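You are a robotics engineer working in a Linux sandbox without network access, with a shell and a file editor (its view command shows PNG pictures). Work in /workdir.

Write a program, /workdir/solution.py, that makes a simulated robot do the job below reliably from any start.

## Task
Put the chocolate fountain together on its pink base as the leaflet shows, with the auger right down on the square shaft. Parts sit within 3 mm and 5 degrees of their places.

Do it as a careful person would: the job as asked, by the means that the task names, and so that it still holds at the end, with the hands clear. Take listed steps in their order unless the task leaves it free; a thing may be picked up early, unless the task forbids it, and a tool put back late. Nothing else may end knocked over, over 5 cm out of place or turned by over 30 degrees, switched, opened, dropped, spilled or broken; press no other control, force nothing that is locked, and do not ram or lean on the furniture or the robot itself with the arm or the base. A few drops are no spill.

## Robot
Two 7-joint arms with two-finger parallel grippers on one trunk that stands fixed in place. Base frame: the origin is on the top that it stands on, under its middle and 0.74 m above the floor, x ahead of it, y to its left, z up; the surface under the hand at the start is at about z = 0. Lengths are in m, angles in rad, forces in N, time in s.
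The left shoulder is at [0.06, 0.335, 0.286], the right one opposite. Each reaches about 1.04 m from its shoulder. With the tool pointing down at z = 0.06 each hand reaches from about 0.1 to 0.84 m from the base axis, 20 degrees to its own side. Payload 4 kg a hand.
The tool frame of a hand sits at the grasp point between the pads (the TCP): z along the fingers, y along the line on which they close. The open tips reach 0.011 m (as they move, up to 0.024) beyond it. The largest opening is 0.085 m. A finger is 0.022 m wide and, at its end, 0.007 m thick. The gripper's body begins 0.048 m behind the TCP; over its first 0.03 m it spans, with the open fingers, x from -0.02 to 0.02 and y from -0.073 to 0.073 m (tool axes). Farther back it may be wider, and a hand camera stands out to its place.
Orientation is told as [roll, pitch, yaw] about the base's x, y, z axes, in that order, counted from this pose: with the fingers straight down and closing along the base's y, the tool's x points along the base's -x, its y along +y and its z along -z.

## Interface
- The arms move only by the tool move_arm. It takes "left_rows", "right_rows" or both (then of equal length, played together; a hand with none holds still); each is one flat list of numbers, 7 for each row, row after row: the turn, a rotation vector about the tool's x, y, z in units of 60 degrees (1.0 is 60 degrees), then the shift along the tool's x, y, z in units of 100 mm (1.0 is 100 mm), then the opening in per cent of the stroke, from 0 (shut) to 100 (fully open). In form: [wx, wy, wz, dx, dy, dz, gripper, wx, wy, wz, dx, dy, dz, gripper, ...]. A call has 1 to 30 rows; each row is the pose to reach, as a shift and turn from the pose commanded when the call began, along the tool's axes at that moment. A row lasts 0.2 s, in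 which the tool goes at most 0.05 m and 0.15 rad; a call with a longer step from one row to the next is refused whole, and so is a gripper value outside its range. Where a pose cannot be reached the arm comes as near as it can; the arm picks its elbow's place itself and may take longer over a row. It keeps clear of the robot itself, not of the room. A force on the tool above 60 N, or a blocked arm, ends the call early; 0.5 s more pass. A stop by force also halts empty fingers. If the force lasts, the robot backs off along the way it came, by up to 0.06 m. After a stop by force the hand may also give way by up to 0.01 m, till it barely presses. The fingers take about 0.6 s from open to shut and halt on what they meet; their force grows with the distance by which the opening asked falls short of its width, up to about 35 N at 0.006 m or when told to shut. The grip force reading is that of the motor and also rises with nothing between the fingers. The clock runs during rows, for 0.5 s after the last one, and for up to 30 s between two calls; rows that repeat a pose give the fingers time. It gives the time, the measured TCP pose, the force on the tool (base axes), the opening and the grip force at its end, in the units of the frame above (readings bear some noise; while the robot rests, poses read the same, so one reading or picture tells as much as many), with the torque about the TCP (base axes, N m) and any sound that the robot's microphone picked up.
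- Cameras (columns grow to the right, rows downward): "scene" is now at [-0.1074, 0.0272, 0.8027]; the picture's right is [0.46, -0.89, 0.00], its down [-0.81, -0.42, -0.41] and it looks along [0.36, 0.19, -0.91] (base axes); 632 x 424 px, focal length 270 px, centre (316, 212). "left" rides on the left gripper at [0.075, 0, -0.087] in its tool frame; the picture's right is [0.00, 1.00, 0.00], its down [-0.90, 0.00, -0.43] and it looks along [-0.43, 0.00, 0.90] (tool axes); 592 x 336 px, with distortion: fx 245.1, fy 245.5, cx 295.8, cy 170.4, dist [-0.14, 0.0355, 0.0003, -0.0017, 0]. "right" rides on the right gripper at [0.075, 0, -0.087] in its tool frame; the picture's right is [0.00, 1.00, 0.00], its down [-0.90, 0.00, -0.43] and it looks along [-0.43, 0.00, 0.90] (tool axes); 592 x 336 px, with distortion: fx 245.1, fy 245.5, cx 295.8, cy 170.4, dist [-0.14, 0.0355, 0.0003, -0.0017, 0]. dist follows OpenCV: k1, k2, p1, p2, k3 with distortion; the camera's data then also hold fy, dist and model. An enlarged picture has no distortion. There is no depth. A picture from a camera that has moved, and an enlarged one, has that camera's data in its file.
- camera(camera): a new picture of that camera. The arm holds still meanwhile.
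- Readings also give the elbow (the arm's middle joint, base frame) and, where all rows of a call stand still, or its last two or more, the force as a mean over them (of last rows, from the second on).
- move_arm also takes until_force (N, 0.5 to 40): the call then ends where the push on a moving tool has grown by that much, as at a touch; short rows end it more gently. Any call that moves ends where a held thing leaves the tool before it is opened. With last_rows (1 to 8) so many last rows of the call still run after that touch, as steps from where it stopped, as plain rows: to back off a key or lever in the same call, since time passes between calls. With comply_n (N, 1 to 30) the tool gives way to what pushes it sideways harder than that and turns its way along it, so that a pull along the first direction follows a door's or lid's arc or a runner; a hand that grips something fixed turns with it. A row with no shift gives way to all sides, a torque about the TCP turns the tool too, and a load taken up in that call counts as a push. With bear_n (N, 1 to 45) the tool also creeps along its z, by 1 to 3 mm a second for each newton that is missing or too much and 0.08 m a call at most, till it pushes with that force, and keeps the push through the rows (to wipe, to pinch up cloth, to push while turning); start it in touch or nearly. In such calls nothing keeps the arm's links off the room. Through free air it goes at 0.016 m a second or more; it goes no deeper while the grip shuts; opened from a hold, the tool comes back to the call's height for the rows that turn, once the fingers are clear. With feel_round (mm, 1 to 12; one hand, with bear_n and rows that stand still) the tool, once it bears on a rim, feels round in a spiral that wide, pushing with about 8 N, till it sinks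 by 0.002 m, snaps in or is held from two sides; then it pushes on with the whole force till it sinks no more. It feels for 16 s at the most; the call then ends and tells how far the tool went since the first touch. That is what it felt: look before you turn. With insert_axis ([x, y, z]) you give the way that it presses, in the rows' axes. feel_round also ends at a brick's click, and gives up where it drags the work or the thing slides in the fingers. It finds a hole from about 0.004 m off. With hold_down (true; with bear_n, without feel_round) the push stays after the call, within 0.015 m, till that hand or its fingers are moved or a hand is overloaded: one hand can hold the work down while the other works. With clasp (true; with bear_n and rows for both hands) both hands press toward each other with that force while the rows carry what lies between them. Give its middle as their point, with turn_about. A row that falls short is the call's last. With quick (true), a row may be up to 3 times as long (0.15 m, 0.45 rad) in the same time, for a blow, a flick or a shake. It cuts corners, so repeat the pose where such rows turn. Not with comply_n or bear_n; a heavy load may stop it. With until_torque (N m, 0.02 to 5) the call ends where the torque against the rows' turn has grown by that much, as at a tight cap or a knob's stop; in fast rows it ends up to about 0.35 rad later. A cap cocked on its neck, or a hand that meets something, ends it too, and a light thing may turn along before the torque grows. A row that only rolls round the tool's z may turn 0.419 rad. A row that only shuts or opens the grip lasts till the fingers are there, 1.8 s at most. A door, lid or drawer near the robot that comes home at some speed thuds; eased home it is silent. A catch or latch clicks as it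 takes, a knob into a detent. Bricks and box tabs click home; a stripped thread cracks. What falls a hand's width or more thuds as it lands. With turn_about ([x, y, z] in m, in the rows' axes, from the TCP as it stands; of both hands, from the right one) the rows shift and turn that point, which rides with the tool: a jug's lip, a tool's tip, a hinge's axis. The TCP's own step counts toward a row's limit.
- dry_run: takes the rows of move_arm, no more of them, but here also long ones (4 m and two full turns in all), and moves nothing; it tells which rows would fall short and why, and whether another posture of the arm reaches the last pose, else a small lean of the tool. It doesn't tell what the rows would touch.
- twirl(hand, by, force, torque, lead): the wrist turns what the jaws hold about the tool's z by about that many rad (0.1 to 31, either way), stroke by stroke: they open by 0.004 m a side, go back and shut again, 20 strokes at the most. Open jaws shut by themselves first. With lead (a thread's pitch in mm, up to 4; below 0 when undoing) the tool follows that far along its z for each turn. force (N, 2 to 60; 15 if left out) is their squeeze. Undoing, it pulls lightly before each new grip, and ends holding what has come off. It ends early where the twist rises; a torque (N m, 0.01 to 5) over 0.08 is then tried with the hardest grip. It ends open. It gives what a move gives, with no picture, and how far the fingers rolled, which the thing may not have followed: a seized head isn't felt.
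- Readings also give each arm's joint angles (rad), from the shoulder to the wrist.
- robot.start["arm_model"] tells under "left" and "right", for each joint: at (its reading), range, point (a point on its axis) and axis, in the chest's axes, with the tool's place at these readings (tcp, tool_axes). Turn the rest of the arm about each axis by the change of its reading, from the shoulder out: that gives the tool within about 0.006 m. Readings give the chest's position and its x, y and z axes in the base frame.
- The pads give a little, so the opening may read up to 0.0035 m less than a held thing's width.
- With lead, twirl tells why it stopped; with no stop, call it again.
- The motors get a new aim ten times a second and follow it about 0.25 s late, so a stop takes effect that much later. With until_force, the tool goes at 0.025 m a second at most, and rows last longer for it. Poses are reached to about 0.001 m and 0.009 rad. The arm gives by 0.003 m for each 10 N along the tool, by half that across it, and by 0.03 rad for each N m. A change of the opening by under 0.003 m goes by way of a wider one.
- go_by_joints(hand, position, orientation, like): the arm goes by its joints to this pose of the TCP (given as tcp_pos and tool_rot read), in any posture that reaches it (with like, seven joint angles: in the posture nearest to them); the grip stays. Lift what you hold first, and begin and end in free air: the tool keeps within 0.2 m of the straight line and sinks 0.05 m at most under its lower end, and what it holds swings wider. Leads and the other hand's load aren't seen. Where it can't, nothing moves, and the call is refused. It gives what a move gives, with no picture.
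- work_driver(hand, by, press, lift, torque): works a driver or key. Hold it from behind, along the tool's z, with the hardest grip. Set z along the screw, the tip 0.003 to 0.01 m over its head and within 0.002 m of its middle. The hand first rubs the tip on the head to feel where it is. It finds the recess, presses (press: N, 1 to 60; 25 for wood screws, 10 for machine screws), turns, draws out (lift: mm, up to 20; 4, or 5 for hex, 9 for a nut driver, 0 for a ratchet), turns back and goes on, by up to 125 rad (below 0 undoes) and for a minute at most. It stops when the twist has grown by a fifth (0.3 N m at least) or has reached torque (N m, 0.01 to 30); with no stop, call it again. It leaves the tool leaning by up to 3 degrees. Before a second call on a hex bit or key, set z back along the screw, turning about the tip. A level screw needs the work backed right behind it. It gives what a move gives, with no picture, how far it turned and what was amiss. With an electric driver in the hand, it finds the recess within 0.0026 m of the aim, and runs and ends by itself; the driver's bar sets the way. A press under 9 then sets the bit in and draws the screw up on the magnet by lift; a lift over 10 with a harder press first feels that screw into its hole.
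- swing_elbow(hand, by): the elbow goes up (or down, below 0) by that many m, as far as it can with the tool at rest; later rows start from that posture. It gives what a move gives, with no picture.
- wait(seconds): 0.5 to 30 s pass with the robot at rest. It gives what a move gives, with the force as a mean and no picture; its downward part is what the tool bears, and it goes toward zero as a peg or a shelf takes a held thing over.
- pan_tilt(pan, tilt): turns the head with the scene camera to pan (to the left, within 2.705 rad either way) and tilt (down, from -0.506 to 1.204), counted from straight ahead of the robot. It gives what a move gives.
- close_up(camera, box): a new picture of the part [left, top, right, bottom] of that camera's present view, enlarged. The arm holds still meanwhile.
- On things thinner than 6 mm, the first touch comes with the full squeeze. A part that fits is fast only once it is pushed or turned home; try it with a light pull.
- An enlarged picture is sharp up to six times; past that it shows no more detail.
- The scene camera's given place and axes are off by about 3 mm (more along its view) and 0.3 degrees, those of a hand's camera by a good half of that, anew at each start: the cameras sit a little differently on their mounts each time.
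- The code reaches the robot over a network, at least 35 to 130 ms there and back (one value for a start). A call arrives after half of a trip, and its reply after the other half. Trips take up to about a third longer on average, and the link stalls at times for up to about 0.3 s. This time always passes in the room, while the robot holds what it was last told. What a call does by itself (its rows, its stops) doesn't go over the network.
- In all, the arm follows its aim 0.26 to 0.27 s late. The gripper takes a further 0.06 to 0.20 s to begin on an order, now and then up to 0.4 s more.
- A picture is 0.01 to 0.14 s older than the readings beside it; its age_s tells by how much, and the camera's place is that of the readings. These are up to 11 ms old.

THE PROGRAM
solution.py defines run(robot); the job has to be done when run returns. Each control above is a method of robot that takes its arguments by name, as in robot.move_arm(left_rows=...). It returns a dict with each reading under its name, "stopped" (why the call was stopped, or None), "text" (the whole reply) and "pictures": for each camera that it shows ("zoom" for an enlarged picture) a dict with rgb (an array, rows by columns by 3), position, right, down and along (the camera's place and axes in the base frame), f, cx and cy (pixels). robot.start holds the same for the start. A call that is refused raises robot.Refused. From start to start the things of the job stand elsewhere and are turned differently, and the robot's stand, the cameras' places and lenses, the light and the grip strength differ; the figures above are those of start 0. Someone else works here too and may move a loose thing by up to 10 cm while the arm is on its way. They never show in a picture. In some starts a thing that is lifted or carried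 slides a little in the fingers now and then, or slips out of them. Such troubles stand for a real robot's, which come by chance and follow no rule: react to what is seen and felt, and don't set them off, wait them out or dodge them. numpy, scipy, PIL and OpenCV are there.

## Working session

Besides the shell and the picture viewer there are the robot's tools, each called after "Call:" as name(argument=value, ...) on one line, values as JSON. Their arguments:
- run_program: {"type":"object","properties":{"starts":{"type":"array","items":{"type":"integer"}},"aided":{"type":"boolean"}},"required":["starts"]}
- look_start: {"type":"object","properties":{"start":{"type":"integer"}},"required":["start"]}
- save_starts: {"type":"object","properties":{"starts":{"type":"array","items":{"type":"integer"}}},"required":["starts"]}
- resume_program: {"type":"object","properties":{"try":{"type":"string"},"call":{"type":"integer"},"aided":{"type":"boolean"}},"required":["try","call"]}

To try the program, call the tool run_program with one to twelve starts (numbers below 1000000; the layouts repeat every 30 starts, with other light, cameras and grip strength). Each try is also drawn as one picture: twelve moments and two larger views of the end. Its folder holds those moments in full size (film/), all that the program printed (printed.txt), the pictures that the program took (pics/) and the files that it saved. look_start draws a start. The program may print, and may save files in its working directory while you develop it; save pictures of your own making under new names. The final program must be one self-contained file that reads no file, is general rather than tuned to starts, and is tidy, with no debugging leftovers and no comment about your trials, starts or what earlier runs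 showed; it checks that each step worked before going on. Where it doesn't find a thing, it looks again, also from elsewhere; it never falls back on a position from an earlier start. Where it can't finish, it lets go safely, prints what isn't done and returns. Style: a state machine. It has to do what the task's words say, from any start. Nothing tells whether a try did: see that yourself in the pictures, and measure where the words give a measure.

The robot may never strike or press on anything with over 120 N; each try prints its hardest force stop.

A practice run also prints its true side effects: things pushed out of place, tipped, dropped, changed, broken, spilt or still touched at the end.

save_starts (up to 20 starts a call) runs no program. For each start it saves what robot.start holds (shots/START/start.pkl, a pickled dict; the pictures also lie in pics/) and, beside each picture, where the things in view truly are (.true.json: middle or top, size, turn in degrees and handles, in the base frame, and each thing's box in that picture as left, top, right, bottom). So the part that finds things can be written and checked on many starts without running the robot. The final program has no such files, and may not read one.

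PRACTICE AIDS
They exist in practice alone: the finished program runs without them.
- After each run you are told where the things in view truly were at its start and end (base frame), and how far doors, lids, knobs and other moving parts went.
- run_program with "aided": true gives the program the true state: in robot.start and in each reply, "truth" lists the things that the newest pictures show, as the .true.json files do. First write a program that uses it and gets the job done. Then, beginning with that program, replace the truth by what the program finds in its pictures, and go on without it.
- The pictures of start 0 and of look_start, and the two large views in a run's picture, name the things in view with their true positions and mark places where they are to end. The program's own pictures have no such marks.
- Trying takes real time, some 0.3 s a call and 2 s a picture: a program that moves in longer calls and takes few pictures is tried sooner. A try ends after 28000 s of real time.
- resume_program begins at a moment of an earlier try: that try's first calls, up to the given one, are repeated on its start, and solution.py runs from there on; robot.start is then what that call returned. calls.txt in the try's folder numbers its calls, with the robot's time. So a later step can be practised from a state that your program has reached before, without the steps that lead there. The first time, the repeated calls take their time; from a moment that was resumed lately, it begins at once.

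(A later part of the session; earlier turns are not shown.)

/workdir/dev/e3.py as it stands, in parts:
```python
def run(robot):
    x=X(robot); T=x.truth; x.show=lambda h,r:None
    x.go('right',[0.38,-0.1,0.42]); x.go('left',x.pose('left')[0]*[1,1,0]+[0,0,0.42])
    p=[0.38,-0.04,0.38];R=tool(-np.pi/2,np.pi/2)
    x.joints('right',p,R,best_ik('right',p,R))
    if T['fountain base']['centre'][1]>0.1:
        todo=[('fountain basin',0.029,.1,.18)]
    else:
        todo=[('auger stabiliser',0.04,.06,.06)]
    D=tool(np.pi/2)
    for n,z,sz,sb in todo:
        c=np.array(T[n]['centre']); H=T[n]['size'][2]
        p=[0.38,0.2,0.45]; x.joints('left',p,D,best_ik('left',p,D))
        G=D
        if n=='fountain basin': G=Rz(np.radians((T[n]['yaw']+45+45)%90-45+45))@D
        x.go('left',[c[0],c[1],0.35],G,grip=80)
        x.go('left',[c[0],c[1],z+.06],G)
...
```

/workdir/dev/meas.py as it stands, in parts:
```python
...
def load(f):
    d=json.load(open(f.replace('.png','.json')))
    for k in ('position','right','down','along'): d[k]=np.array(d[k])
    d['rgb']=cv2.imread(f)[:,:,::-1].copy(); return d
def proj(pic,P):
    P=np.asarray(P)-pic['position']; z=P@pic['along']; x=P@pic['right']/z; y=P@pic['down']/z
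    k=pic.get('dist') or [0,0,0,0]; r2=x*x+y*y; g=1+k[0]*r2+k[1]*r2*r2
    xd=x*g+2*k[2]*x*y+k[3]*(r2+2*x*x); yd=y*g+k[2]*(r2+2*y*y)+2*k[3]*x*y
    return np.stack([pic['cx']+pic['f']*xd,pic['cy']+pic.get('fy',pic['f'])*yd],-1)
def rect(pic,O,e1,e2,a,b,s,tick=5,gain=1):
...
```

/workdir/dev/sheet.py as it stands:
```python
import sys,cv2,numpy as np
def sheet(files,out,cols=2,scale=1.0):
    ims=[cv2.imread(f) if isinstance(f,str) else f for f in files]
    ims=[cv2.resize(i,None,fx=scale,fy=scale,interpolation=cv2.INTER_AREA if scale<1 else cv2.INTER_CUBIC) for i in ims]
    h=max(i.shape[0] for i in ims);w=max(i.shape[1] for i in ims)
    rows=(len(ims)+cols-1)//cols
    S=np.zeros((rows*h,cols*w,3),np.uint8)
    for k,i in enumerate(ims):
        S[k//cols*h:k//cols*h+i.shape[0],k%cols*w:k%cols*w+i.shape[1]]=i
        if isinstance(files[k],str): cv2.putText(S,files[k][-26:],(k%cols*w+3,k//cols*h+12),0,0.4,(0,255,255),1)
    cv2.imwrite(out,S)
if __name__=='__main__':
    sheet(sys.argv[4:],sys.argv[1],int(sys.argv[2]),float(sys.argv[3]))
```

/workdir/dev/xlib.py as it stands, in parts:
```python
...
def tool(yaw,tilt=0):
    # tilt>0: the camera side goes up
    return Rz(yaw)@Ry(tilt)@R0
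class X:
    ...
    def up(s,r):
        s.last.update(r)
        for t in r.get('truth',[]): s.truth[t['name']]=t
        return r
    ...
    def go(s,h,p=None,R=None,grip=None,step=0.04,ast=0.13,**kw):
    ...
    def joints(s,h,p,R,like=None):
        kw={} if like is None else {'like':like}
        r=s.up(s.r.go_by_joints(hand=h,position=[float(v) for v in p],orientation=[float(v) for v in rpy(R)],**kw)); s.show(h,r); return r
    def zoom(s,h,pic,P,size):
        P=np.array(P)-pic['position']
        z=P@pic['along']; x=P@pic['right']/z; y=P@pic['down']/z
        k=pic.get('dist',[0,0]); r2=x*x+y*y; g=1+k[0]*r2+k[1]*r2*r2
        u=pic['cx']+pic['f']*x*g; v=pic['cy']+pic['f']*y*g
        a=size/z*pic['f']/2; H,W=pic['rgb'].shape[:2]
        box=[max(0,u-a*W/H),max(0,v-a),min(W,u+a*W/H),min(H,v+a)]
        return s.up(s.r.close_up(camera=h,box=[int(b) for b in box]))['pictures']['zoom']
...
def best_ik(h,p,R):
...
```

View /workdir/pics/a.png

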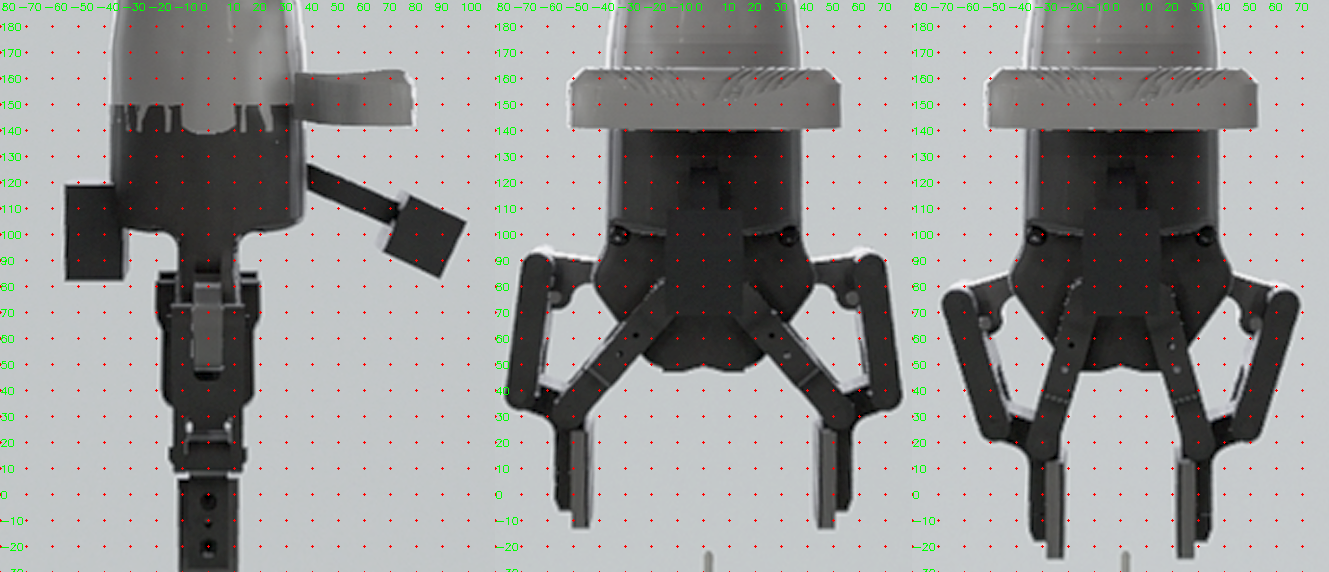

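View /workdir/pics/b.png

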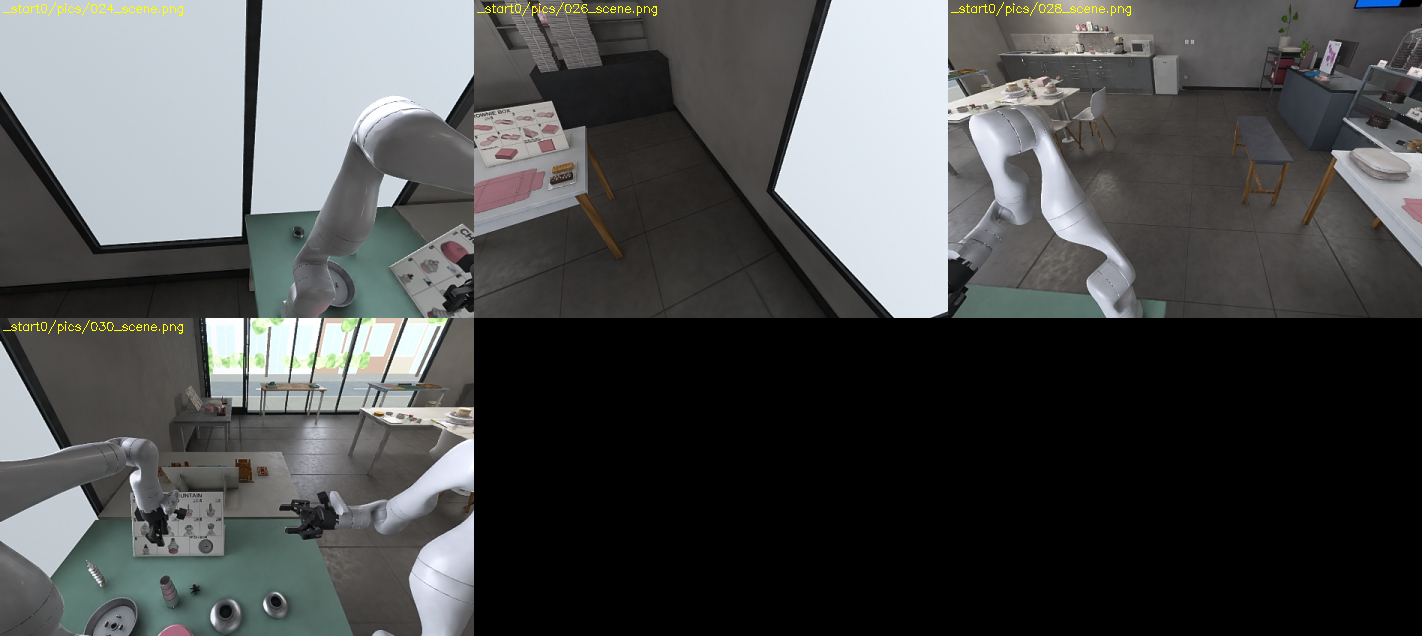

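```bash
cd /workdir
cat > dev/v1.py <<'E'
from meas import *
L=[]
for s in (0,4,5,10,11,12,14,16,18,2):
    st=pickle.load(open(f'shots/{s}/start.pkl','rb')); pic=st['pictures']['scene']
    xs=np.arange(.9,-.3,-.005); ys=np.arange(1.0,-1.0,-.005)
    P=np.stack(np.broadcast_arrays(xs[:,None],ys[None,:],0.),-1)
    m=proj(pic,P).astype(np.float32); im=cv2.remap(pic['rgb'],m[...,0],m[...,1],cv2.INTER_LINEAR)
    f=np.log(im.astype(np.float32)+8); g=f[...,1]-.7*f[...,0]-.3*f[...,2]
    L+=[im[:,:,::-1],cv2.applyColorMap(np.clip((g+.1)*600,0,255).astype(np.uint8),cv2.COLORMAP_JET)]
sheet(L,'pics/a.png',4,1)
E
python3 dev/v1.py
```

```text
(no output)
```

View /workdir/pics/a.png

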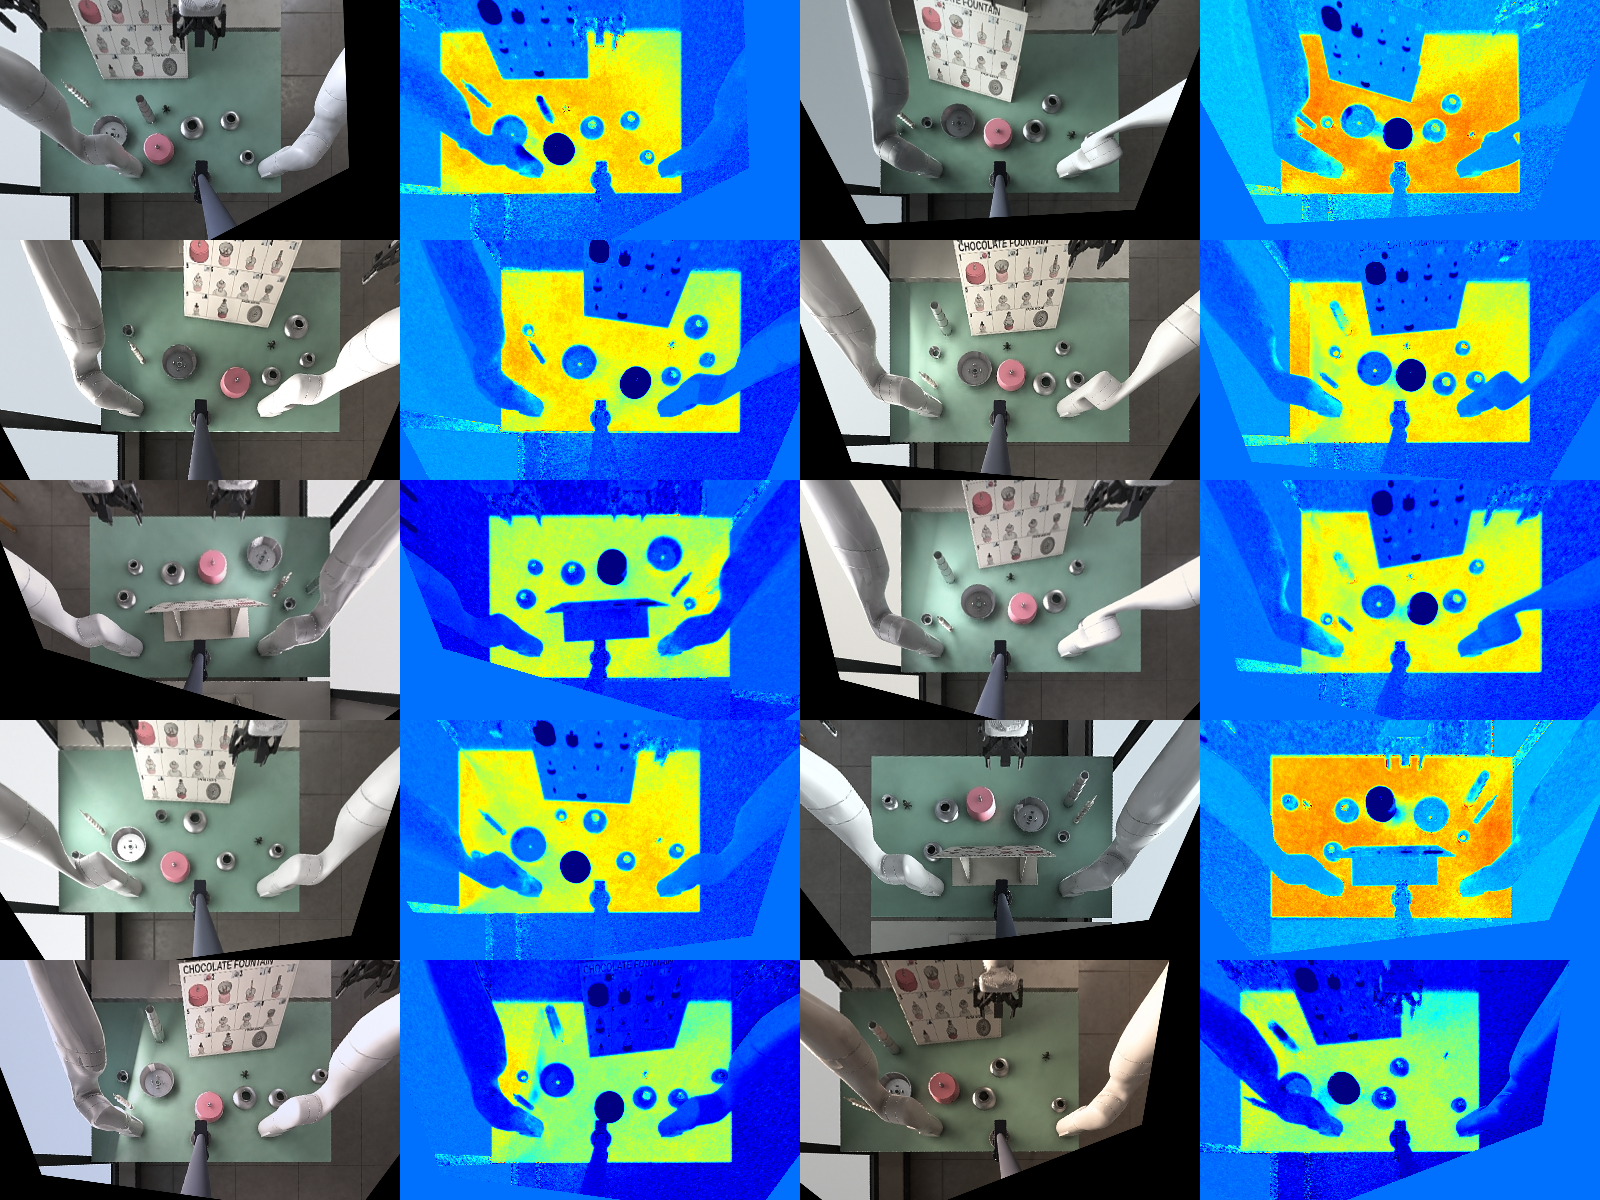

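```bash
cd /workdir; mkdir -p src
cat > src/a_base.py <<'E'
"""Put the chocolate fountain together on its pink base, in the leaflet's order.

Every part is a solid of revolution with a few ribs, so it is found and measured by fitting the
edges of its model to the pictures. A planner picks hand, grasp and posture for each part, and a
state machine fetches it, lowers it by touch and checks that it sits.
Lengths are in m and angles in rad; only the parts' drawings are written in mm.
"""
from dataclasses import dataclass, field

import cv2
import numpy as np
from scipy.optimize import least_squares
from scipy.spatial.transform import Rotation

MM = 1e-3
DEG = np.pi / 180
HANDS = ("left", "right")
UP = np.array([0.0, 0.0, 1.0])
FINGERS_DOWN = np.diag([-1.0, 1.0, -1.0])


# ---------------------------------------------------------------- frames

def turn(vector):
    """Rotation matrices for rotation vectors of any leading shape."""
    vector = np.asarray(vector, float)
    return Rotation.from_rotvec(vector.reshape(-1, 3)).as_matrix().reshape(vector.shape + (3,))


def turn_of(matrix):
    return Rotation.from_matrix(matrix.reshape(-1, 3, 3)).as_rotvec().reshape(matrix.shape[:-1])


def about_z(angle):
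    return turn(np.multiply.outer(angle, UP))


def frame(place=(0, 0, 0), axes=np.eye(3)):
    place, axes = np.asarray(place, float), np.asarray(axes, float)
    pose = np.zeros(np.broadcast_shapes(place.shape[:-1], axes.shape[:-2]) + (4, 4))
    pose[..., :3, :3], pose[..., :3, 3], pose[..., 3, 3] = axes, place, 1
    return pose


def upright(x, y, z=0.0, yaw=0.0):
    return frame(np.stack(np.broadcast_arrays(x, y, z), -1), about_z(yaw))


def shifted(pose, by):
    return frame(pose[..., :3, 3] + by, pose[..., :3, :3])


def carry(pose, points):
    return points @ np.swapaxes(pose[..., :3, :3], -1, -2) + pose[..., None, :3, 3]


def blend(start, end, share):
    """The pose that lies the given share of the way from one pose to another."""
    swing = turn_of(start[:3, :3].T @ end[:3, :3])
    return frame(start[:3, 3] + np.multiply.outer(share, end[:3, 3] - start[:3, 3]),
                 start[:3, :3] @ turn(np.multiply.outer(share, swing)))


def yaw_of(pose):
    return np.arctan2(pose[..., 1, 0] - pose[..., 0, 1], pose[..., 0, 0] + pose[..., 1, 1])


def lean_of(pose):
    return np.arccos(np.clip(pose[2, 2], -1, 1))


def apart(one, other):
    return np.linalg.norm(one[:2, 3] - other[:2, 3])


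def wrap(angle, period=2 * np.pi):
    return (angle + period / 2) % period - period / 2


def unit(vectors):
    return vectors / (np.linalg.norm(vectors, axis=-1, keepdims=True) + 1e-12)


def polar(radius, angle, height):
    return np.stack(np.broadcast_arrays(radius * np.cos(angle), radius * np.sin(angle), height), -1)


E
cat > src/b_parts.py <<'E'
# ---------------------------------------------------------------- the parts

CELL = 0.25


def stroke(corners, step=1.0):
    """Points along a line through the corners (mm), and its direction at each."""
    corners = np.asarray(corners, float)
    points, ways = [], []
    for start, end in zip(corners, corners[1:]):
        count = max(1, round(np.linalg.norm(end - start) / step))
        points.append(start + np.outer((np.arange(count) + 0.5) / count, end - start))
        ways.append(np.tile(unit(end - start), (count, 1)))
    return np.vstack(points), np.vstack(ways)


def section_map(outline, size):
    cells = np.zeros(size, np.uint8)
    cv2.fillPoly(cells, [np.round((np.array(outline) / CELL - 0.5) * 16).astype(np.int32)], 1, shift=4)
    return cells.astype(bool)


@dataclass
class Ribs:
    """What breaks a part's roundness: count equal features, with the edges of one of them."""
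    count: int
    lines: list
    section: list = None
    covers: object = None


@dataclass(eq=False)
class Part:
    """A solid of revolution: its half section (r, z), the circles and walls that show as edges."""
    name: str
    section: list
    rings: list
    walls: list
    ribs: Ribs = None

    def __post_init__(self):
        corners = np.array(self.section + (self.ribs and self.ribs.section or []), float)
        self.radius, self.height = corners.max(0) * MM
        self.period = 2 * np.pi / self.ribs.count if self.ribs else 0.0
        size = (corners.max(0)[::-1] / CELL + 2).astype(int)
        self.body = section_map(self.section, size)
        self.rib_body = section_map(self.ribs.section, size) if self.ribs and self.ribs.section else None

    def contains(self, points):
        x, y, z = np.moveaxis(points / MM, -1, 0)
        r = np.hypot(x, y)
        row, column = np.floor(z / CELL).astype(int), (r / CELL).astype(int)
        near = (row >= 0) & (row < self.body.shape[0]) & (column < self.body.shape[1])
        inside = np.zeros(r.shape, bool)
        inside[near] = self.body[row[near], column[near]]
        if self.rib_body is not None:
            near[near] = self.rib_body[row[near], column[near]]
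            inside[near] |= self.ribs.covers(r[near], wrap(np.arctan2(y[near], x[near]), self.period), z[near])
        return inside

    def hides(self, points, eye, skip=0.0):
        """Whether the part stands between points and an eye, all in its own frame."""
        way = unit(eye - points)
        flat = np.maximum((way[:, :2] ** 2).sum(1), 1e-9)
        middle = -(points[:, :2] * way[:, :2]).sum(1) / flat
        spread = middle ** 2 - ((points[:, :2] ** 2).sum(1) - self.radius ** 2) / flat
        half = np.sqrt(np.maximum(spread, 0))
        ends = np.sort((np.array([[0], [self.height]]) - points[:, 2]) / (way[:, 2] + 1e-9), 0)
        first = np.maximum(np.maximum(middle - half, ends[0]), skip)
        last = np.minimum(middle + half, ends[1])
        hidden = np.zeros(len(points), bool)
        rays = np.flatnonzero((spread > 0) & (last > first))
        if len(rays):
            steps = np.linspace(first[rays], last[rays], int((last - first)[rays].max() / (0.8 * MM)) + 2)
            hidden[rays] = self.contains(points[rays] + steps[..., None] * way[rays]).any(0)
        return hidden

    def edges(self, eye, step):
        """The edge points that an eye sees, their directions, and which belong to the ribs."""
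        step, (x, y, z) = step / MM, eye / MM
        points, ways = [], []
        for r, height in self.rings:
            angle = np.linspace(0, 2 * np.pi, max(10, int(2 * np.pi * r / step)), endpoint=False)
            points.append(polar(r, angle, height))
            ways.append(polar(1, angle + np.pi / 2, 0))
        for wall in self.walls:
            at, along = stroke(wall, step)
            cosine = (at[:, 0] + along[:, 0] * (z - at[:, 1]) / along[:, 1]) / (np.hypot(x, y) + 1e-9)
            at, along, cosine = (v[abs(cosine) < 1] for v in (at, along, cosine))
            for side in (1, -1):
                angle = np.arctan2(y, x) + side * np.arccos(cosine)
                points.append(polar(at[:, 0], angle, at[:, 1]))
                ways.append(polar(along[:, 0], angle, along[:, 1]))
        round_count = sum(map(len, points))
        for line in self.ribs.lines if self.ribs else ():
            at, along = stroke(line, step)
            for axes in about_z(np.arange(self.ribs.count) * self.period):
                points.append(at @ axes.T)
                ways.append(along @ axes.T)
        points, ways = np.vstack(points) * MM, np.vstack(ways)
        ribbed = np.arange(len(points)) >= round_count
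        sight = unit(eye - points)
        across = np.cross(sight, ways)
        aside = 0.45 * MM * unit(across)
        seen = ~(self.hides(points + aside, eye, 0.7 * MM) & self.hides(points - aside, eye, 0.7 * MM))
        seen &= np.linalg.norm(across, axis=1) > 0.25
        return points[seen], ways[seen], ribbed[seen]


def arc(radius, half, height, count=4):
    return list(polar(radius, np.linspace(-half, half, count), height))


def tier(name, rim, shoulder, collar, bore, top):
    angle = np.linspace(0, 87, 13) * DEG
    dome = list(zip(collar + (rim - collar) * np.cos(angle), shoulder * np.sin(angle)))
    section = dome + [(collar, shoulder), (collar, top), (bore, top), (bore, shoulder - 2), (rim - 12, 10), (rim - 2, 0)]
    return Part(name, section, [(rim, 0), (collar, top), (bore, top)], [dome, [(collar, shoulder), (collar, top)]])


def shaft():
    lines = [[(4, 4, 69), (4, 4, 81)], [(4, -4, 81), (4, 4, 81), (2.2, 2.2, 84), (2.2, -2.2, 84)]]
    return Ribs(4, lines, [(0, 69), (5.7, 69), (5.7, 81), (3.1, 84), (0, 84)],
                lambda r, angle, z: r * np.cos(angle) < np.interp(z, (81, 84), (4, 2.2)))


def lugs(inner=25.2, outer=28.5, half=15 * DEG, foot=3, top=21):
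    lines = [arc(outer, half, top), arc(inner, half, top - 2)]
    for side in (half, -half):
        lines += [polar(outer, side, np.array([foot, top])), polar(inner, side, np.array([foot, top - 2]))]
    return Ribs(4, lines, [(inner, foot), (outer, foot), (outer, top), (inner + 2, top), (inner, top - 2)],
                lambda r, angle, z: abs(angle) < half)


def flights(outer=13.0, pitch=18.0, foot=17.0, top=131.0, thick=1.5, phase=0.0):
    height = np.arange(foot, top + 0.1, 0.5)
    angle = phase + 2 * np.pi * (height - foot) / pitch
    return Ribs(1, [polar(outer, angle, height + rise) for rise in (0, thick)],
                [(4, foot), (outer, foot), (outer, top + thick), (4, top + thick)],
                lambda r, angle, z: (z - foot - pitch * (angle - phase) / (2 * np.pi)) % pitch < thick)


def windows(radius=24.7, size=4.5, height=7.0):
    angle = np.linspace(0, 2 * np.pi, 11)
    return Ribs(4, [polar(radius, np.pi / 4 + size * np.cos(angle) / radius, height + size * np.sin(angle))])


def fins(half=1.1):
    section = [(7.5, 0), (19.5, 0), (21.5, 3), (21.5, 4.5), (7.5, 7.5)]
    lines = [[(r, side, z) for r, z in section] for side in (half, -half)]
    return Ribs(6, lines + [[(21.5, -half, 4), (21.5, half, 4)]], section,
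                lambda r, angle, z: r * abs(np.sin(angle)) < half)


BASE = Part("base", [(0, 0), (70, 0), (66.5, 50), (61.5, 56), (8.7, 56), (8.7, 68), (7.5, 69), (0, 69)],
            [(70, 0), (66.5, 50), (61.5, 56), (8.7, 56), (8.7, 68)], [[(70, 0), (66.5, 50)], [(8.7, 56), (8.7, 68)]],
            shaft())
BASIN = Part("basin", [(9.3, 0), (66, 0), (82, 36), (79, 36), (64, 3), (12, 3), (12, 12), (9.3, 12)],
             [(82, 36), (79, 36), (66, 0), (64, 3), (12, 12), (9.3, 12)], [[(66, 0), (82, 36)]], lugs())
AUGER = Part("auger", [(0, 0), (13, 0), (13, 2), (8.8, 4), (8.8, 17), (4.7, 18), (4.7, 139), (2.6, 143), (2.6, 164),
                       (0.8, 166), (0, 166)], [(13, 0), (13, 2), (2.6, 164)],
             [[(8.8, 4), (8.8, 17)], [(4.7, 18), (4.7, 139), (2.6, 143), (2.6, 164)]], flights())
STEPS = [(24.7, 0, 62), (22.7, 62, 96), (20.3, 96, 129), (18.0, 129, 155)]
TOWER = Part("tower", [(16, 0)] + [(r, z) for r, low, high in STEPS for z in (low, high - 1)] + [(17, 155), (16, 155)],
             [(24.7, 0), (16, 155)] + [(r, high - 1) for r, low, high in STEPS],
             [[(r, low), (r, high - 1)] for r, low, high in STEPS], windows())
LARGE = tier("large tier", 58.0, 23, 26.2, 23.2, 35)
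MIDDLE = tier("middle tier", 47.5, 20, 23.8, 20.8, 32)
SMALL = tier("small tier", 36.5, 17, 21.3, 18.3, 29)
CROWN = Part("crown", [(18.5, 0), (21.8, 0), (21.8, 10), (24.5, 13), (27, 28), (24.5, 28), (22, 13), (15, 13), (15, 10),
                       (18.5, 10)], [(27, 28), (24.5, 28), (22, 13), (15, 13), (21.8, 0), (24.5, 13)],
             [[(21.8, 0), (21.8, 10)], [(24.5, 13), (27, 28)]])
STABILISER = Part("stabiliser", [(0, 0), (7.5, 0), (7.5, 30), (5, 33), (0, 33)], [(7.5, 30), (5, 33)],
                  [[(7.5, 0), (7.5, 30)]], fins())
PARTS = (BASE, BASIN, AUGER, TOWER, LARGE, MIDDLE, SMALL, CROWN, STABILISER)


E
cat > src/c_vision.py <<'E'
# ---------------------------------------------------------------- pictures

class Picture:
    """A picture with its camera's geometry, corrected by what is known of the mount's error."""

    def __init__(self, data, mount):
        self.rgb = data["rgb"]
        self.size = np.array(self.rgb.shape[1::-1])
        self.focal = np.array([data["f"], data.get("fy", data["f"])], float)
        self.centre = np.array([data["cx"], data["cy"]]) - 0.5
        self.lens = data.get("dist")
        self.given = frame(data["position"], np.column_stack([data["right"], data["down"], data["along"]]))
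        self.tones = cv2.GaussianBlur(np.log(self.rgb.astype(np.float32) + 20), (0, 0), 0.7)
        self.set_mount(mount)

    def set_mount(self, mount):
        self.pose = self.given @ frame(mount[:3], turn(mount[3:]))
        self.eye = self.pose[:3, 3]

    def project(self, points):
        local = (points - self.eye) @ self.pose[:3, :3]
        flat = local[..., :2] / np.maximum(local[..., 2:], 1e-3)
        if self.lens is not None:
            k1, k2, p1, p2 = self.lens[:4]
            flat = np.clip(flat, -3, 3)
            x, y, r2 = flat[..., 0], flat[..., 1], (flat ** 2).sum(-1)
            flat = flat * (1 + k1 * r2 + k2 * r2 ** 2)[..., None] + np.stack(
                [2 * p1 * x * y + p2 * (r2 + 2 * x * x), 2 * p2 * x * y + p1 * (r2 + 2 * y * y)], -1)
        return self.centre + self.focal * flat

    def shows(self, points, border=3):
        pixels = self.project(points)
        return ((pixels >= border) & (pixels < self.size - border)).all(-1)

    def grain(self, point):
        """How much of the world one pixel spans at a point."""
        return max((point - self.eye) @ self.pose[:3, 2], 0.02) / self.focal[0]

    def sample(self, image, pixels):
        pixels = pixels.astype(np.float32)
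        return cv2.remap(image, pixels[..., 0], pixels[..., 1], cv2.INTER_LINEAR, borderMode=cv2.BORDER_REPLICATE)


def edge_field(tones, blur):
    """Each pixel's edge as a complex number: its sureness, at twice the angle of its normal."""
    slope = (cv2.Sobel(tones, cv2.CV_32F, 1, 0) + 1j * cv2.Sobel(tones, cv2.CV_32F, 0, 1)) / 8
    doubled = (slope * slope).mean(-1)
    doubled /= abs(doubled) + 0.015 ** 2
    return cv2.GaussianBlur(doubled.real, (0, 0), blur) + 1j * cv2.GaussianBlur(doubled.imag, (0, 0), blur)


def lookup(image, columns, rows):
    return image[np.clip(np.rint(rows), 0, image.shape[0] - 1).astype(np.int32),
                 np.clip(np.rint(columns), 0, image.shape[1] - 1).astype(np.int32)]


@dataclass
class Fit:
    """A part's pose in a picture, and the edge points (in the part's frame) that bear it out."""
    picture: Picture
    pose: np.ndarray
    match: float = 0.0
    cover: float = 0.0
    rib_match: float = 0.0
    points: np.ndarray = None
    normals: np.ndarray = None
    pixels: np.ndarray = None

    def misses(self, pose):
        return ((self.picture.project(carry(pose, self.points)) - self.pixels) * self.normals).sum(-1)


class Fitter:
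    """Fits one part to one picture. hidden(points, eye) tells what other things cover."""

    def __init__(self, picture, part, pose, hidden):
        self.picture, self.part, self.hidden = picture, part, hidden
        self.grain = picture.grain(carry(pose, UP[None] * part.height / 2)[0])
        self.shrink = min(1.0, self.grain / (0.5 * MM))
        small = cv2.resize(picture.tones, None, fx=self.shrink, fy=self.shrink, interpolation=cv2.INTER_AREA)
        self.field = np.pad(edge_field(small, 0.7)[1:-1, 1:-1], 1)

    def outline(self, pose, step):
        """The visible edge points, their normals in the picture, which are ribs, and the share in view."""
        points, ways, ribbed = self.part.edges(carry(np.linalg.inv(pose), self.picture.eye[None])[0], step)
        placed = carry(pose, points)
        seen = self.picture.shows(placed) & ~self.hidden(placed, self.picture.eye)
        along = unit(self.picture.project(carry(pose, points + ways * 0.1 * MM)) - self.picture.project(placed))
        return points[seen], along[seen, ::-1] * (-1, 1), ribbed[seen], seen.mean()

    def agreement(self, pixels, normals):
        pixels = (pixels + 0.5) * self.shrink - 0.5
        return (lookup(self.field, pixels[..., 0], pixels[..., 1]) * (normals @ (1, -1j)) ** 2).real

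    def best_of(self, pose, changes, ribs_only=False):
        """Of the poses pose @ changes, the one whose edges agree best with the picture, and its score."""
        points, normals, ribbed, _ = self.outline(pose, max(2 * MM, self.part.radius / 12) if not ribs_only else MM)
        if ribs_only:
            points, normals = points[ribbed], normals[ribbed]
        scores = self.agreement(self.picture.project(carry(pose @ changes, points)), normals).sum(-1) / (len(points) + 10)
        return scores.max(), pose @ changes[scores.argmax()]

    def search(self, pose, reach, turns=1):
        """The best pose on a grid across the part's axis, in so many turns about it."""
        step = max(0.7 * MM, self.grain)
        ticks = np.arange(-(reach // step), reach // step + 1) * step
        grid = upright(*(v.ravel() for v in np.meshgrid(ticks, ticks)))
        tries = [self.best_of(pose @ upright(0, 0, 0, k * self.part.period / turns), grid) for k in range(turns)]
        return max(tries, key=lambda found: found[0])[1]

    def search_turn(self, pose, turns=30):
        tries = [self.best_of(pose @ upright(0, 0, 0, yaw), np.eye(4)[None], True)
                 for yaw in np.arange(turns) * self.part.period / turns]
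        return max(tries, key=lambda found: found[0])[1]

    def edge_offsets(self, pixels, normals, reach):
        """How far along each normal the likeliest edge lies (pixels), and whether there is one."""
        span = int(reach * 1.5) + 2
        ticks = np.arange(-span - 1, span + 2.0)
        strip = sum(self.picture.sample(self.picture.tones, pixels[:, None] + ticks[:, None] * normals[:, None]
                                        + side * normals[:, None, ::-1] * (1, -1)) for side in (-1.5, 0, 1.5)) / 3
        slope = np.sqrt(((strip[:, 2:] - strip[:, :-2]) ** 2).mean(-1)) / 2
        before, here, after = slope[:, :-2], slope[:, 1:-1], slope[:, 2:]
        peak = (here > before) & (here >= after) & (here > 0.012) & (here > 0.2 * slope.max(1, keepdims=True))
        offset = ticks[2:-2] + 0.5 * (after - before) / np.maximum(2 * here - before - after, 1e-6)
        merit = peak * here / (here + 0.03) * np.exp(-0.5 * (offset / reach) ** 2)
        choice = np.arange(len(pixels)), merit.argmax(1)
        return offset[choice], merit[choice] > 0.02

    def refine(self, pose, slack, ribs=True, pivot=0.0):
        """Draws the model onto the edges. slack: how freely it may shift and turn about a height on its axis."""
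        slack = np.array(slack, float)
        free = np.flatnonzero(slack)
        hinge, back = pose @ upright(0, 0, pivot), upright(0, 0, -pivot)
        change = np.zeros(6)

        def posed(change):
            return hinge @ frame(change[..., :3], turn(change[..., 3:])) @ back

        for index, reach in enumerate((1.2, 1.0, 0.7, 0.5, 0.4, 0.3)):
            reach = max(reach * MM / self.grain, 1.0)
            if index % 3 == 0:
                points, normals, ribbed, cover = self.outline(posed(change), max(MM, 2 * self.grain))
                used = ~ribbed | ribs
                if used.sum() < 20:
                    return Fit(self.picture, pose)
            pixels = self.picture.project(carry(posed(change), points))
            offset, found = self.edge_offsets(pixels, normals, reach)
            moved = self.picture.project(carry(posed(change + 1e-5 * np.eye(6)[free]), points))
            slopes = ((moved - pixels) * normals).sum(-1).T / 1e-5
            stiffness, step = np.diag(slack[free] ** -2.0), np.zeros(len(free))
            for _ in range(4):
                weight = (found & used) / (1 + ((offset - slopes @ step) / (0.5 * reach)) ** 2) ** 2 / 4
                step = np.linalg.solve(slopes.T * weight @ slopes + stiffness,
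                                       slopes.T @ (weight * offset) - stiffness @ change[free])
            change[free] += step
        good = found & (abs(offset - slopes @ step) < max(0.35 * MM / self.grain, 0.8))
        sure = good * np.clip(self.agreement(pixels, normals) * 3, 0, 1)
        kept = good & used
        return Fit(self.picture, posed(change), sure[used].mean(), cover, sure[ribbed].sum() / (ribbed.sum() + 5),
                   points[kept], normals[kept], (pixels + offset[:, None] * normals)[kept])

    def standing(self, pose, reach):
        """Fits the part as standing upright at the pose's height, within reach of it."""
        level = (0.01, 0.01, 0, 0, 0, 0)
        if self.part in (AUGER, STABILISER):
            pose = self.search(pose, reach, 8 if self.part is AUGER else 5)
            return self.refine(self.search(pose, MM, 16), level[:5] + (0.5,))
        fit = self.refine(self.search(pose, reach), level, ribs=False)
        if self.part.ribs and fit.match > 0.3:
            ribbed = self.refine(self.search_turn(fit.pose), (0, 0, 0, 0, 0, 0.1))
            fit.pose, fit.rib_match = ribbed.pose, ribbed.rib_match
            fit.points = self.refine(fit.pose, level, ribs=False).points if False else carry(
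                upright(0, 0, 0, -yaw_of(np.linalg.inv(fit.pose) @ ribbed.pose)), fit.points)
        return fit


E
python3 - <<'E'
import re
s=open('/workdir/src/c_vision.py').read()
a=s.index("            fit.pose, fit.rib_match = ribbed.pose"); b=s.index("        return fit\n",a)
s=s[:a]+"""            fit.points = carry(np.linalg.inv(ribbed.pose) @ fit.pose, fit.points)
            fit.pose, fit.rib_match = ribbed.pose, ribbed.rib_match
"""+s[b:]
open('/workdir/src/c_vision.py','w').write(s)
E
cat > dev/e6.py <<'E'
def run(robot):
    x=X(robot); x.show=lambda h,r:None; T=x.truth; out=[]
    x.go('right',x.pose('right')[0]*[1,1,0]+[0,0,0.42]); x.go('left',x.pose('left')[0]*[1,1,0]+[0,0,0.42])
    p=[0.3,-.45,.55]; x.joints('right',p,tool(np.pi),best_ik('right',p,tool(np.pi)))
    def shoot(h,names):
        pic=x.up(robot.camera(camera=h))['pictures'][h]
        p,R=x.pose(h)
        for n in names:
            c=np.array(T[n]['centre']); d=R.T@(c-pic['position'])
            if -.12<-d[0]/d[2]<.62 and abs(d[1]/d[2])<.95:
                el=np.linalg.norm((c-pic['position'])[:2])/np.linalg.norm(c-pic['position'])
                z=x.zoom(h,pic,c,(T[n]['size'][0]+T[n]['size'][2]*el)*1.25*max(1,np.linalg.norm(d)/(pic['along']@(c-pic['position']))))
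                out.append(dict(cam=h,name=n,pic=z,truth=dict(x.truth[n]),tool=(p,R),open=x.last[h+'_opening']))
    for h,names,views in (('left',['fountain base','fountain basin','fountain auger','fountain tower','fountain crown'],
          [(.33,.35,.32,180,0),(.2,.15,.3,270,0),(.35,.1,.3,-90,35),(.3,.45,.3,90,10),(.45,.3,.33,150,30),(.42,.15,.3,180,0),(.25,.3,.3,-10,0),(.3,.2,.3,100,40)]),
          ('right',['fountain base','large fountain tier','middle fountain tier','small fountain tier','auger stabiliser'],
          [(.35,-.15,.25,180,0),(.3,-.25,.25,270,0),(.35,-.3,.25,-90,40),(.3,-.1,.25,90,10),(.42,-.3,.2,200,10),(.2,-.1,.25,10,0),(.3,-.1,.25,100,40),(.3,-.35,.25,90,0)])):
        for v in views:
            p=v[:3];R=tool(np.radians(v[3]),np.radians(v[4]))
            try:
                x.go(h,x.pose(h)[0]*[1,1,0]+[0,0,0.38]); P=[p[0],p[1],.38]
                x.joints(h,P,R,best_ik(h,P,R)); x.go(h,p,R); x.up(robot.wait(seconds=.5)); shoot(h,names)
            except robot.Refused as e: print(v,e)
        x.go(h,x.pose(h)[0]*[1,1,0]+[0,0,0.4])
        if h=='left':
            p=[0.3,.45,.55]; x.joints('left',p,tool(np.pi),best_ik('left',p,tool(np.pi)))
    pickle.dump(out,open('log.pkl','wb'))
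    try:
        P=[.3,0,.45];R=tool(np.radians(-40),1.3); x.joints('right',P,R,best_ik('right',P,R)); robot.camera(camera='right')
    except robot.Refused as e: print(e)
    robot.pan_tilt(pan=0,tilt=-.5); robot.camera(camera='scene')
E
cat dev/xlib.py dev/e6.py > solution.py
```

```text
(no output)
```

Call:
run_program(starts=[7,17], aided=true)

```text
start 7: the program crashed; ended at 3 s after 3 calls; force stops 0; side effects: none; picture: runs/010_start7/film.png
truly, at the start (base frame, m): fountain base middle [0.267, 0.04, 0.042], turned -71.0 degrees; fountain basin middle [0.22, 0.24, 0.018], turned 90.0 degrees; fountain auger middle [0.353, 0.459, 0.083], turned -119.0 degrees; fountain tower middle [0.202, 0.405, 0.078], turned 122.0 degrees; large fountain tier middle [0.213, -0.183, 0.018], turned 134.0 degrees; middle fountain tier middle [0.433, -0.224, 0.016], turned -98.0 degrees; small fountain tier middle [0.235, -0.462, 0.015], turned -73.0 degrees; fountain crown middle [0.417, 0.04, 0.014], turned -147.0 degrees; auger stabiliser middle [0.354, -0.1, 0.017], turned 153.0 degrees; leaflet middle [0.577, 0.068, 0.133], turned -91.0 degrees
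truly, at the end (base frame, m): fountain base middle [0.267, 0.04, 0.042], turned -71.0 degrees; fountain basin middle [0.22, 0.24, 0.018], turned 90.0 degrees; fountain auger middle [0.353, 0.459, 0.083], turned -119.0 degrees; fountain tower middle [0.202, 0.405, 0.078], turned 122.0 degrees; large fountain tier middle [0.213, -0.183, 0.018], turned 134.0 degrees; middle fountain tier middle [0.433, -0.224, 0.016], turned -98.0 degrees; small fountain tier middle [0.235, -0.462, 0.015], turned -73.0 degrees; fountain crown middle [0.417, 0.04, 0.014], turned -147.0 degrees; auger stabiliser middle [0.354, -0.1, 0.017], turned 153.0 degrees; leaflet middle [0.577, 0.068, 0.133], turned -91.0 degrees
Traceback (most recent call last):
  File "solution.py", line 79, in run
    p=[0.3,-.45,.55]; x.joints('right',p,tool(np.pi),best_ik('right',p,tool(np.pi)))
                      ~~~~~~~~^^^^^^^^^^^^^^^^^^^^^^^^^^^^^^^^^^^^^^^^^^^^^^^^^^^^^^
  File "solution.py", line 38, in joints
    r=s.up(s.r.go_by_joints(hand=h,position=[float(v) for v in p],orientation=[float(v) for v in rpy(R)],**kw)); s.show(h,r); return r
           ~~~~~~~~~~~~~~~~^^^^^^^^^^^^^^^^^^^^^^^^^^^^^^^^^^^^^^^^^^^^^^^^^^^^^^^^^^^^^^^^^^^^^^^^^^^^^^^^^^^
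Refused: it found no way there; nothing moved

start 17: the program crashed; ended at 3 s after 3 calls; force stops 0; side effects: none; picture: runs/010_start17/film.png
truly, at the start (base frame, m): fountain base middle [0.302, 0.013, 0.042], turned 85.0 degrees; fountain basin middle [0.22, 0.228, 0.018], turned -78.0 degrees; fountain auger middle [0.202, 0.412, 0.083], turned -116.0 degrees; fountain tower middle [0.392, 0.427, 0.078], turned -178.0 degrees; large fountain tier middle [0.121, -0.15, 0.018], turned 7.0 degrees; middle fountain tier middle [0.506, -0.336, 0.016], turned 179.0 degrees; small fountain tier middle [0.302, -0.151, 0.015], turned -93.0 degrees; fountain crown middle [0.375, 0.296, 0.014], turned -60.0 degrees; auger stabiliser middle [0.403, -0.133, 0.017], turned -44.0 degrees; leaflet middle [0.561, 0.022, 0.133], turned -92.0 degrees
truly, at the end (base frame, m): fountain base middle [0.302, 0.013, 0.042], turned 85.0 degrees; fountain basin middle [0.22, 0.228, 0.018], turned -78.0 degrees; fountain auger middle [0.202, 0.412, 0.083], turned -116.0 degrees; fountain tower middle [0.392, 0.427, 0.078], turned -178.0 degrees; large fountain tier middle [0.121, -0.15, 0.018], turned 7.0 degrees; middle fountain tier middle [0.506, -0.336, 0.016], turned 179.0 degrees; small fountain tier middle [0.302, -0.151, 0.015], turned -93.0 degrees; fountain crown middle [0.375, 0.296, 0.014], turned -60.0 degrees; auger stabiliser middle [0.403, -0.133, 0.017], turned -44.0 degrees; leaflet middle [0.561, 0.022, 0.133], turned -92.0 degrees
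Traceback (most recent call last):
  File "solution.py", line 79, in run
    p=[0.3,-.45,.55]; x.joints('right',p,tool(np.pi),best_ik('right',p,tool(np.pi)))
                      ~~~~~~~~^^^^^^^^^^^^^^^^^^^^^^^^^^^^^^^^^^^^^^^^^^^^^^^^^^^^^^
  File "solution.py", line 38, in joints
    r=s.up(s.r.go_by_joints(hand=h,position=[float(v) for v in p],orientation=[float(v) for v in rpy(R)],**kw)); s.show(h,r); return r
           ~~~~~~~~~~~~~~~~^^^^^^^^^^^^^^^^^^^^^^^^^^^^^^^^^^^^^^^^^^^^^^^^^^^^^^^^^^^^^^^^^^^^^^^^^^^^^^^^^^^
Refused: it found no way there; nothing moved
```

```bash
cd /workdir; ls runs | tail -2; ls runs/010_start7/pics/*.png | wc -l
```

```text
010_start17
010_start7
3
```

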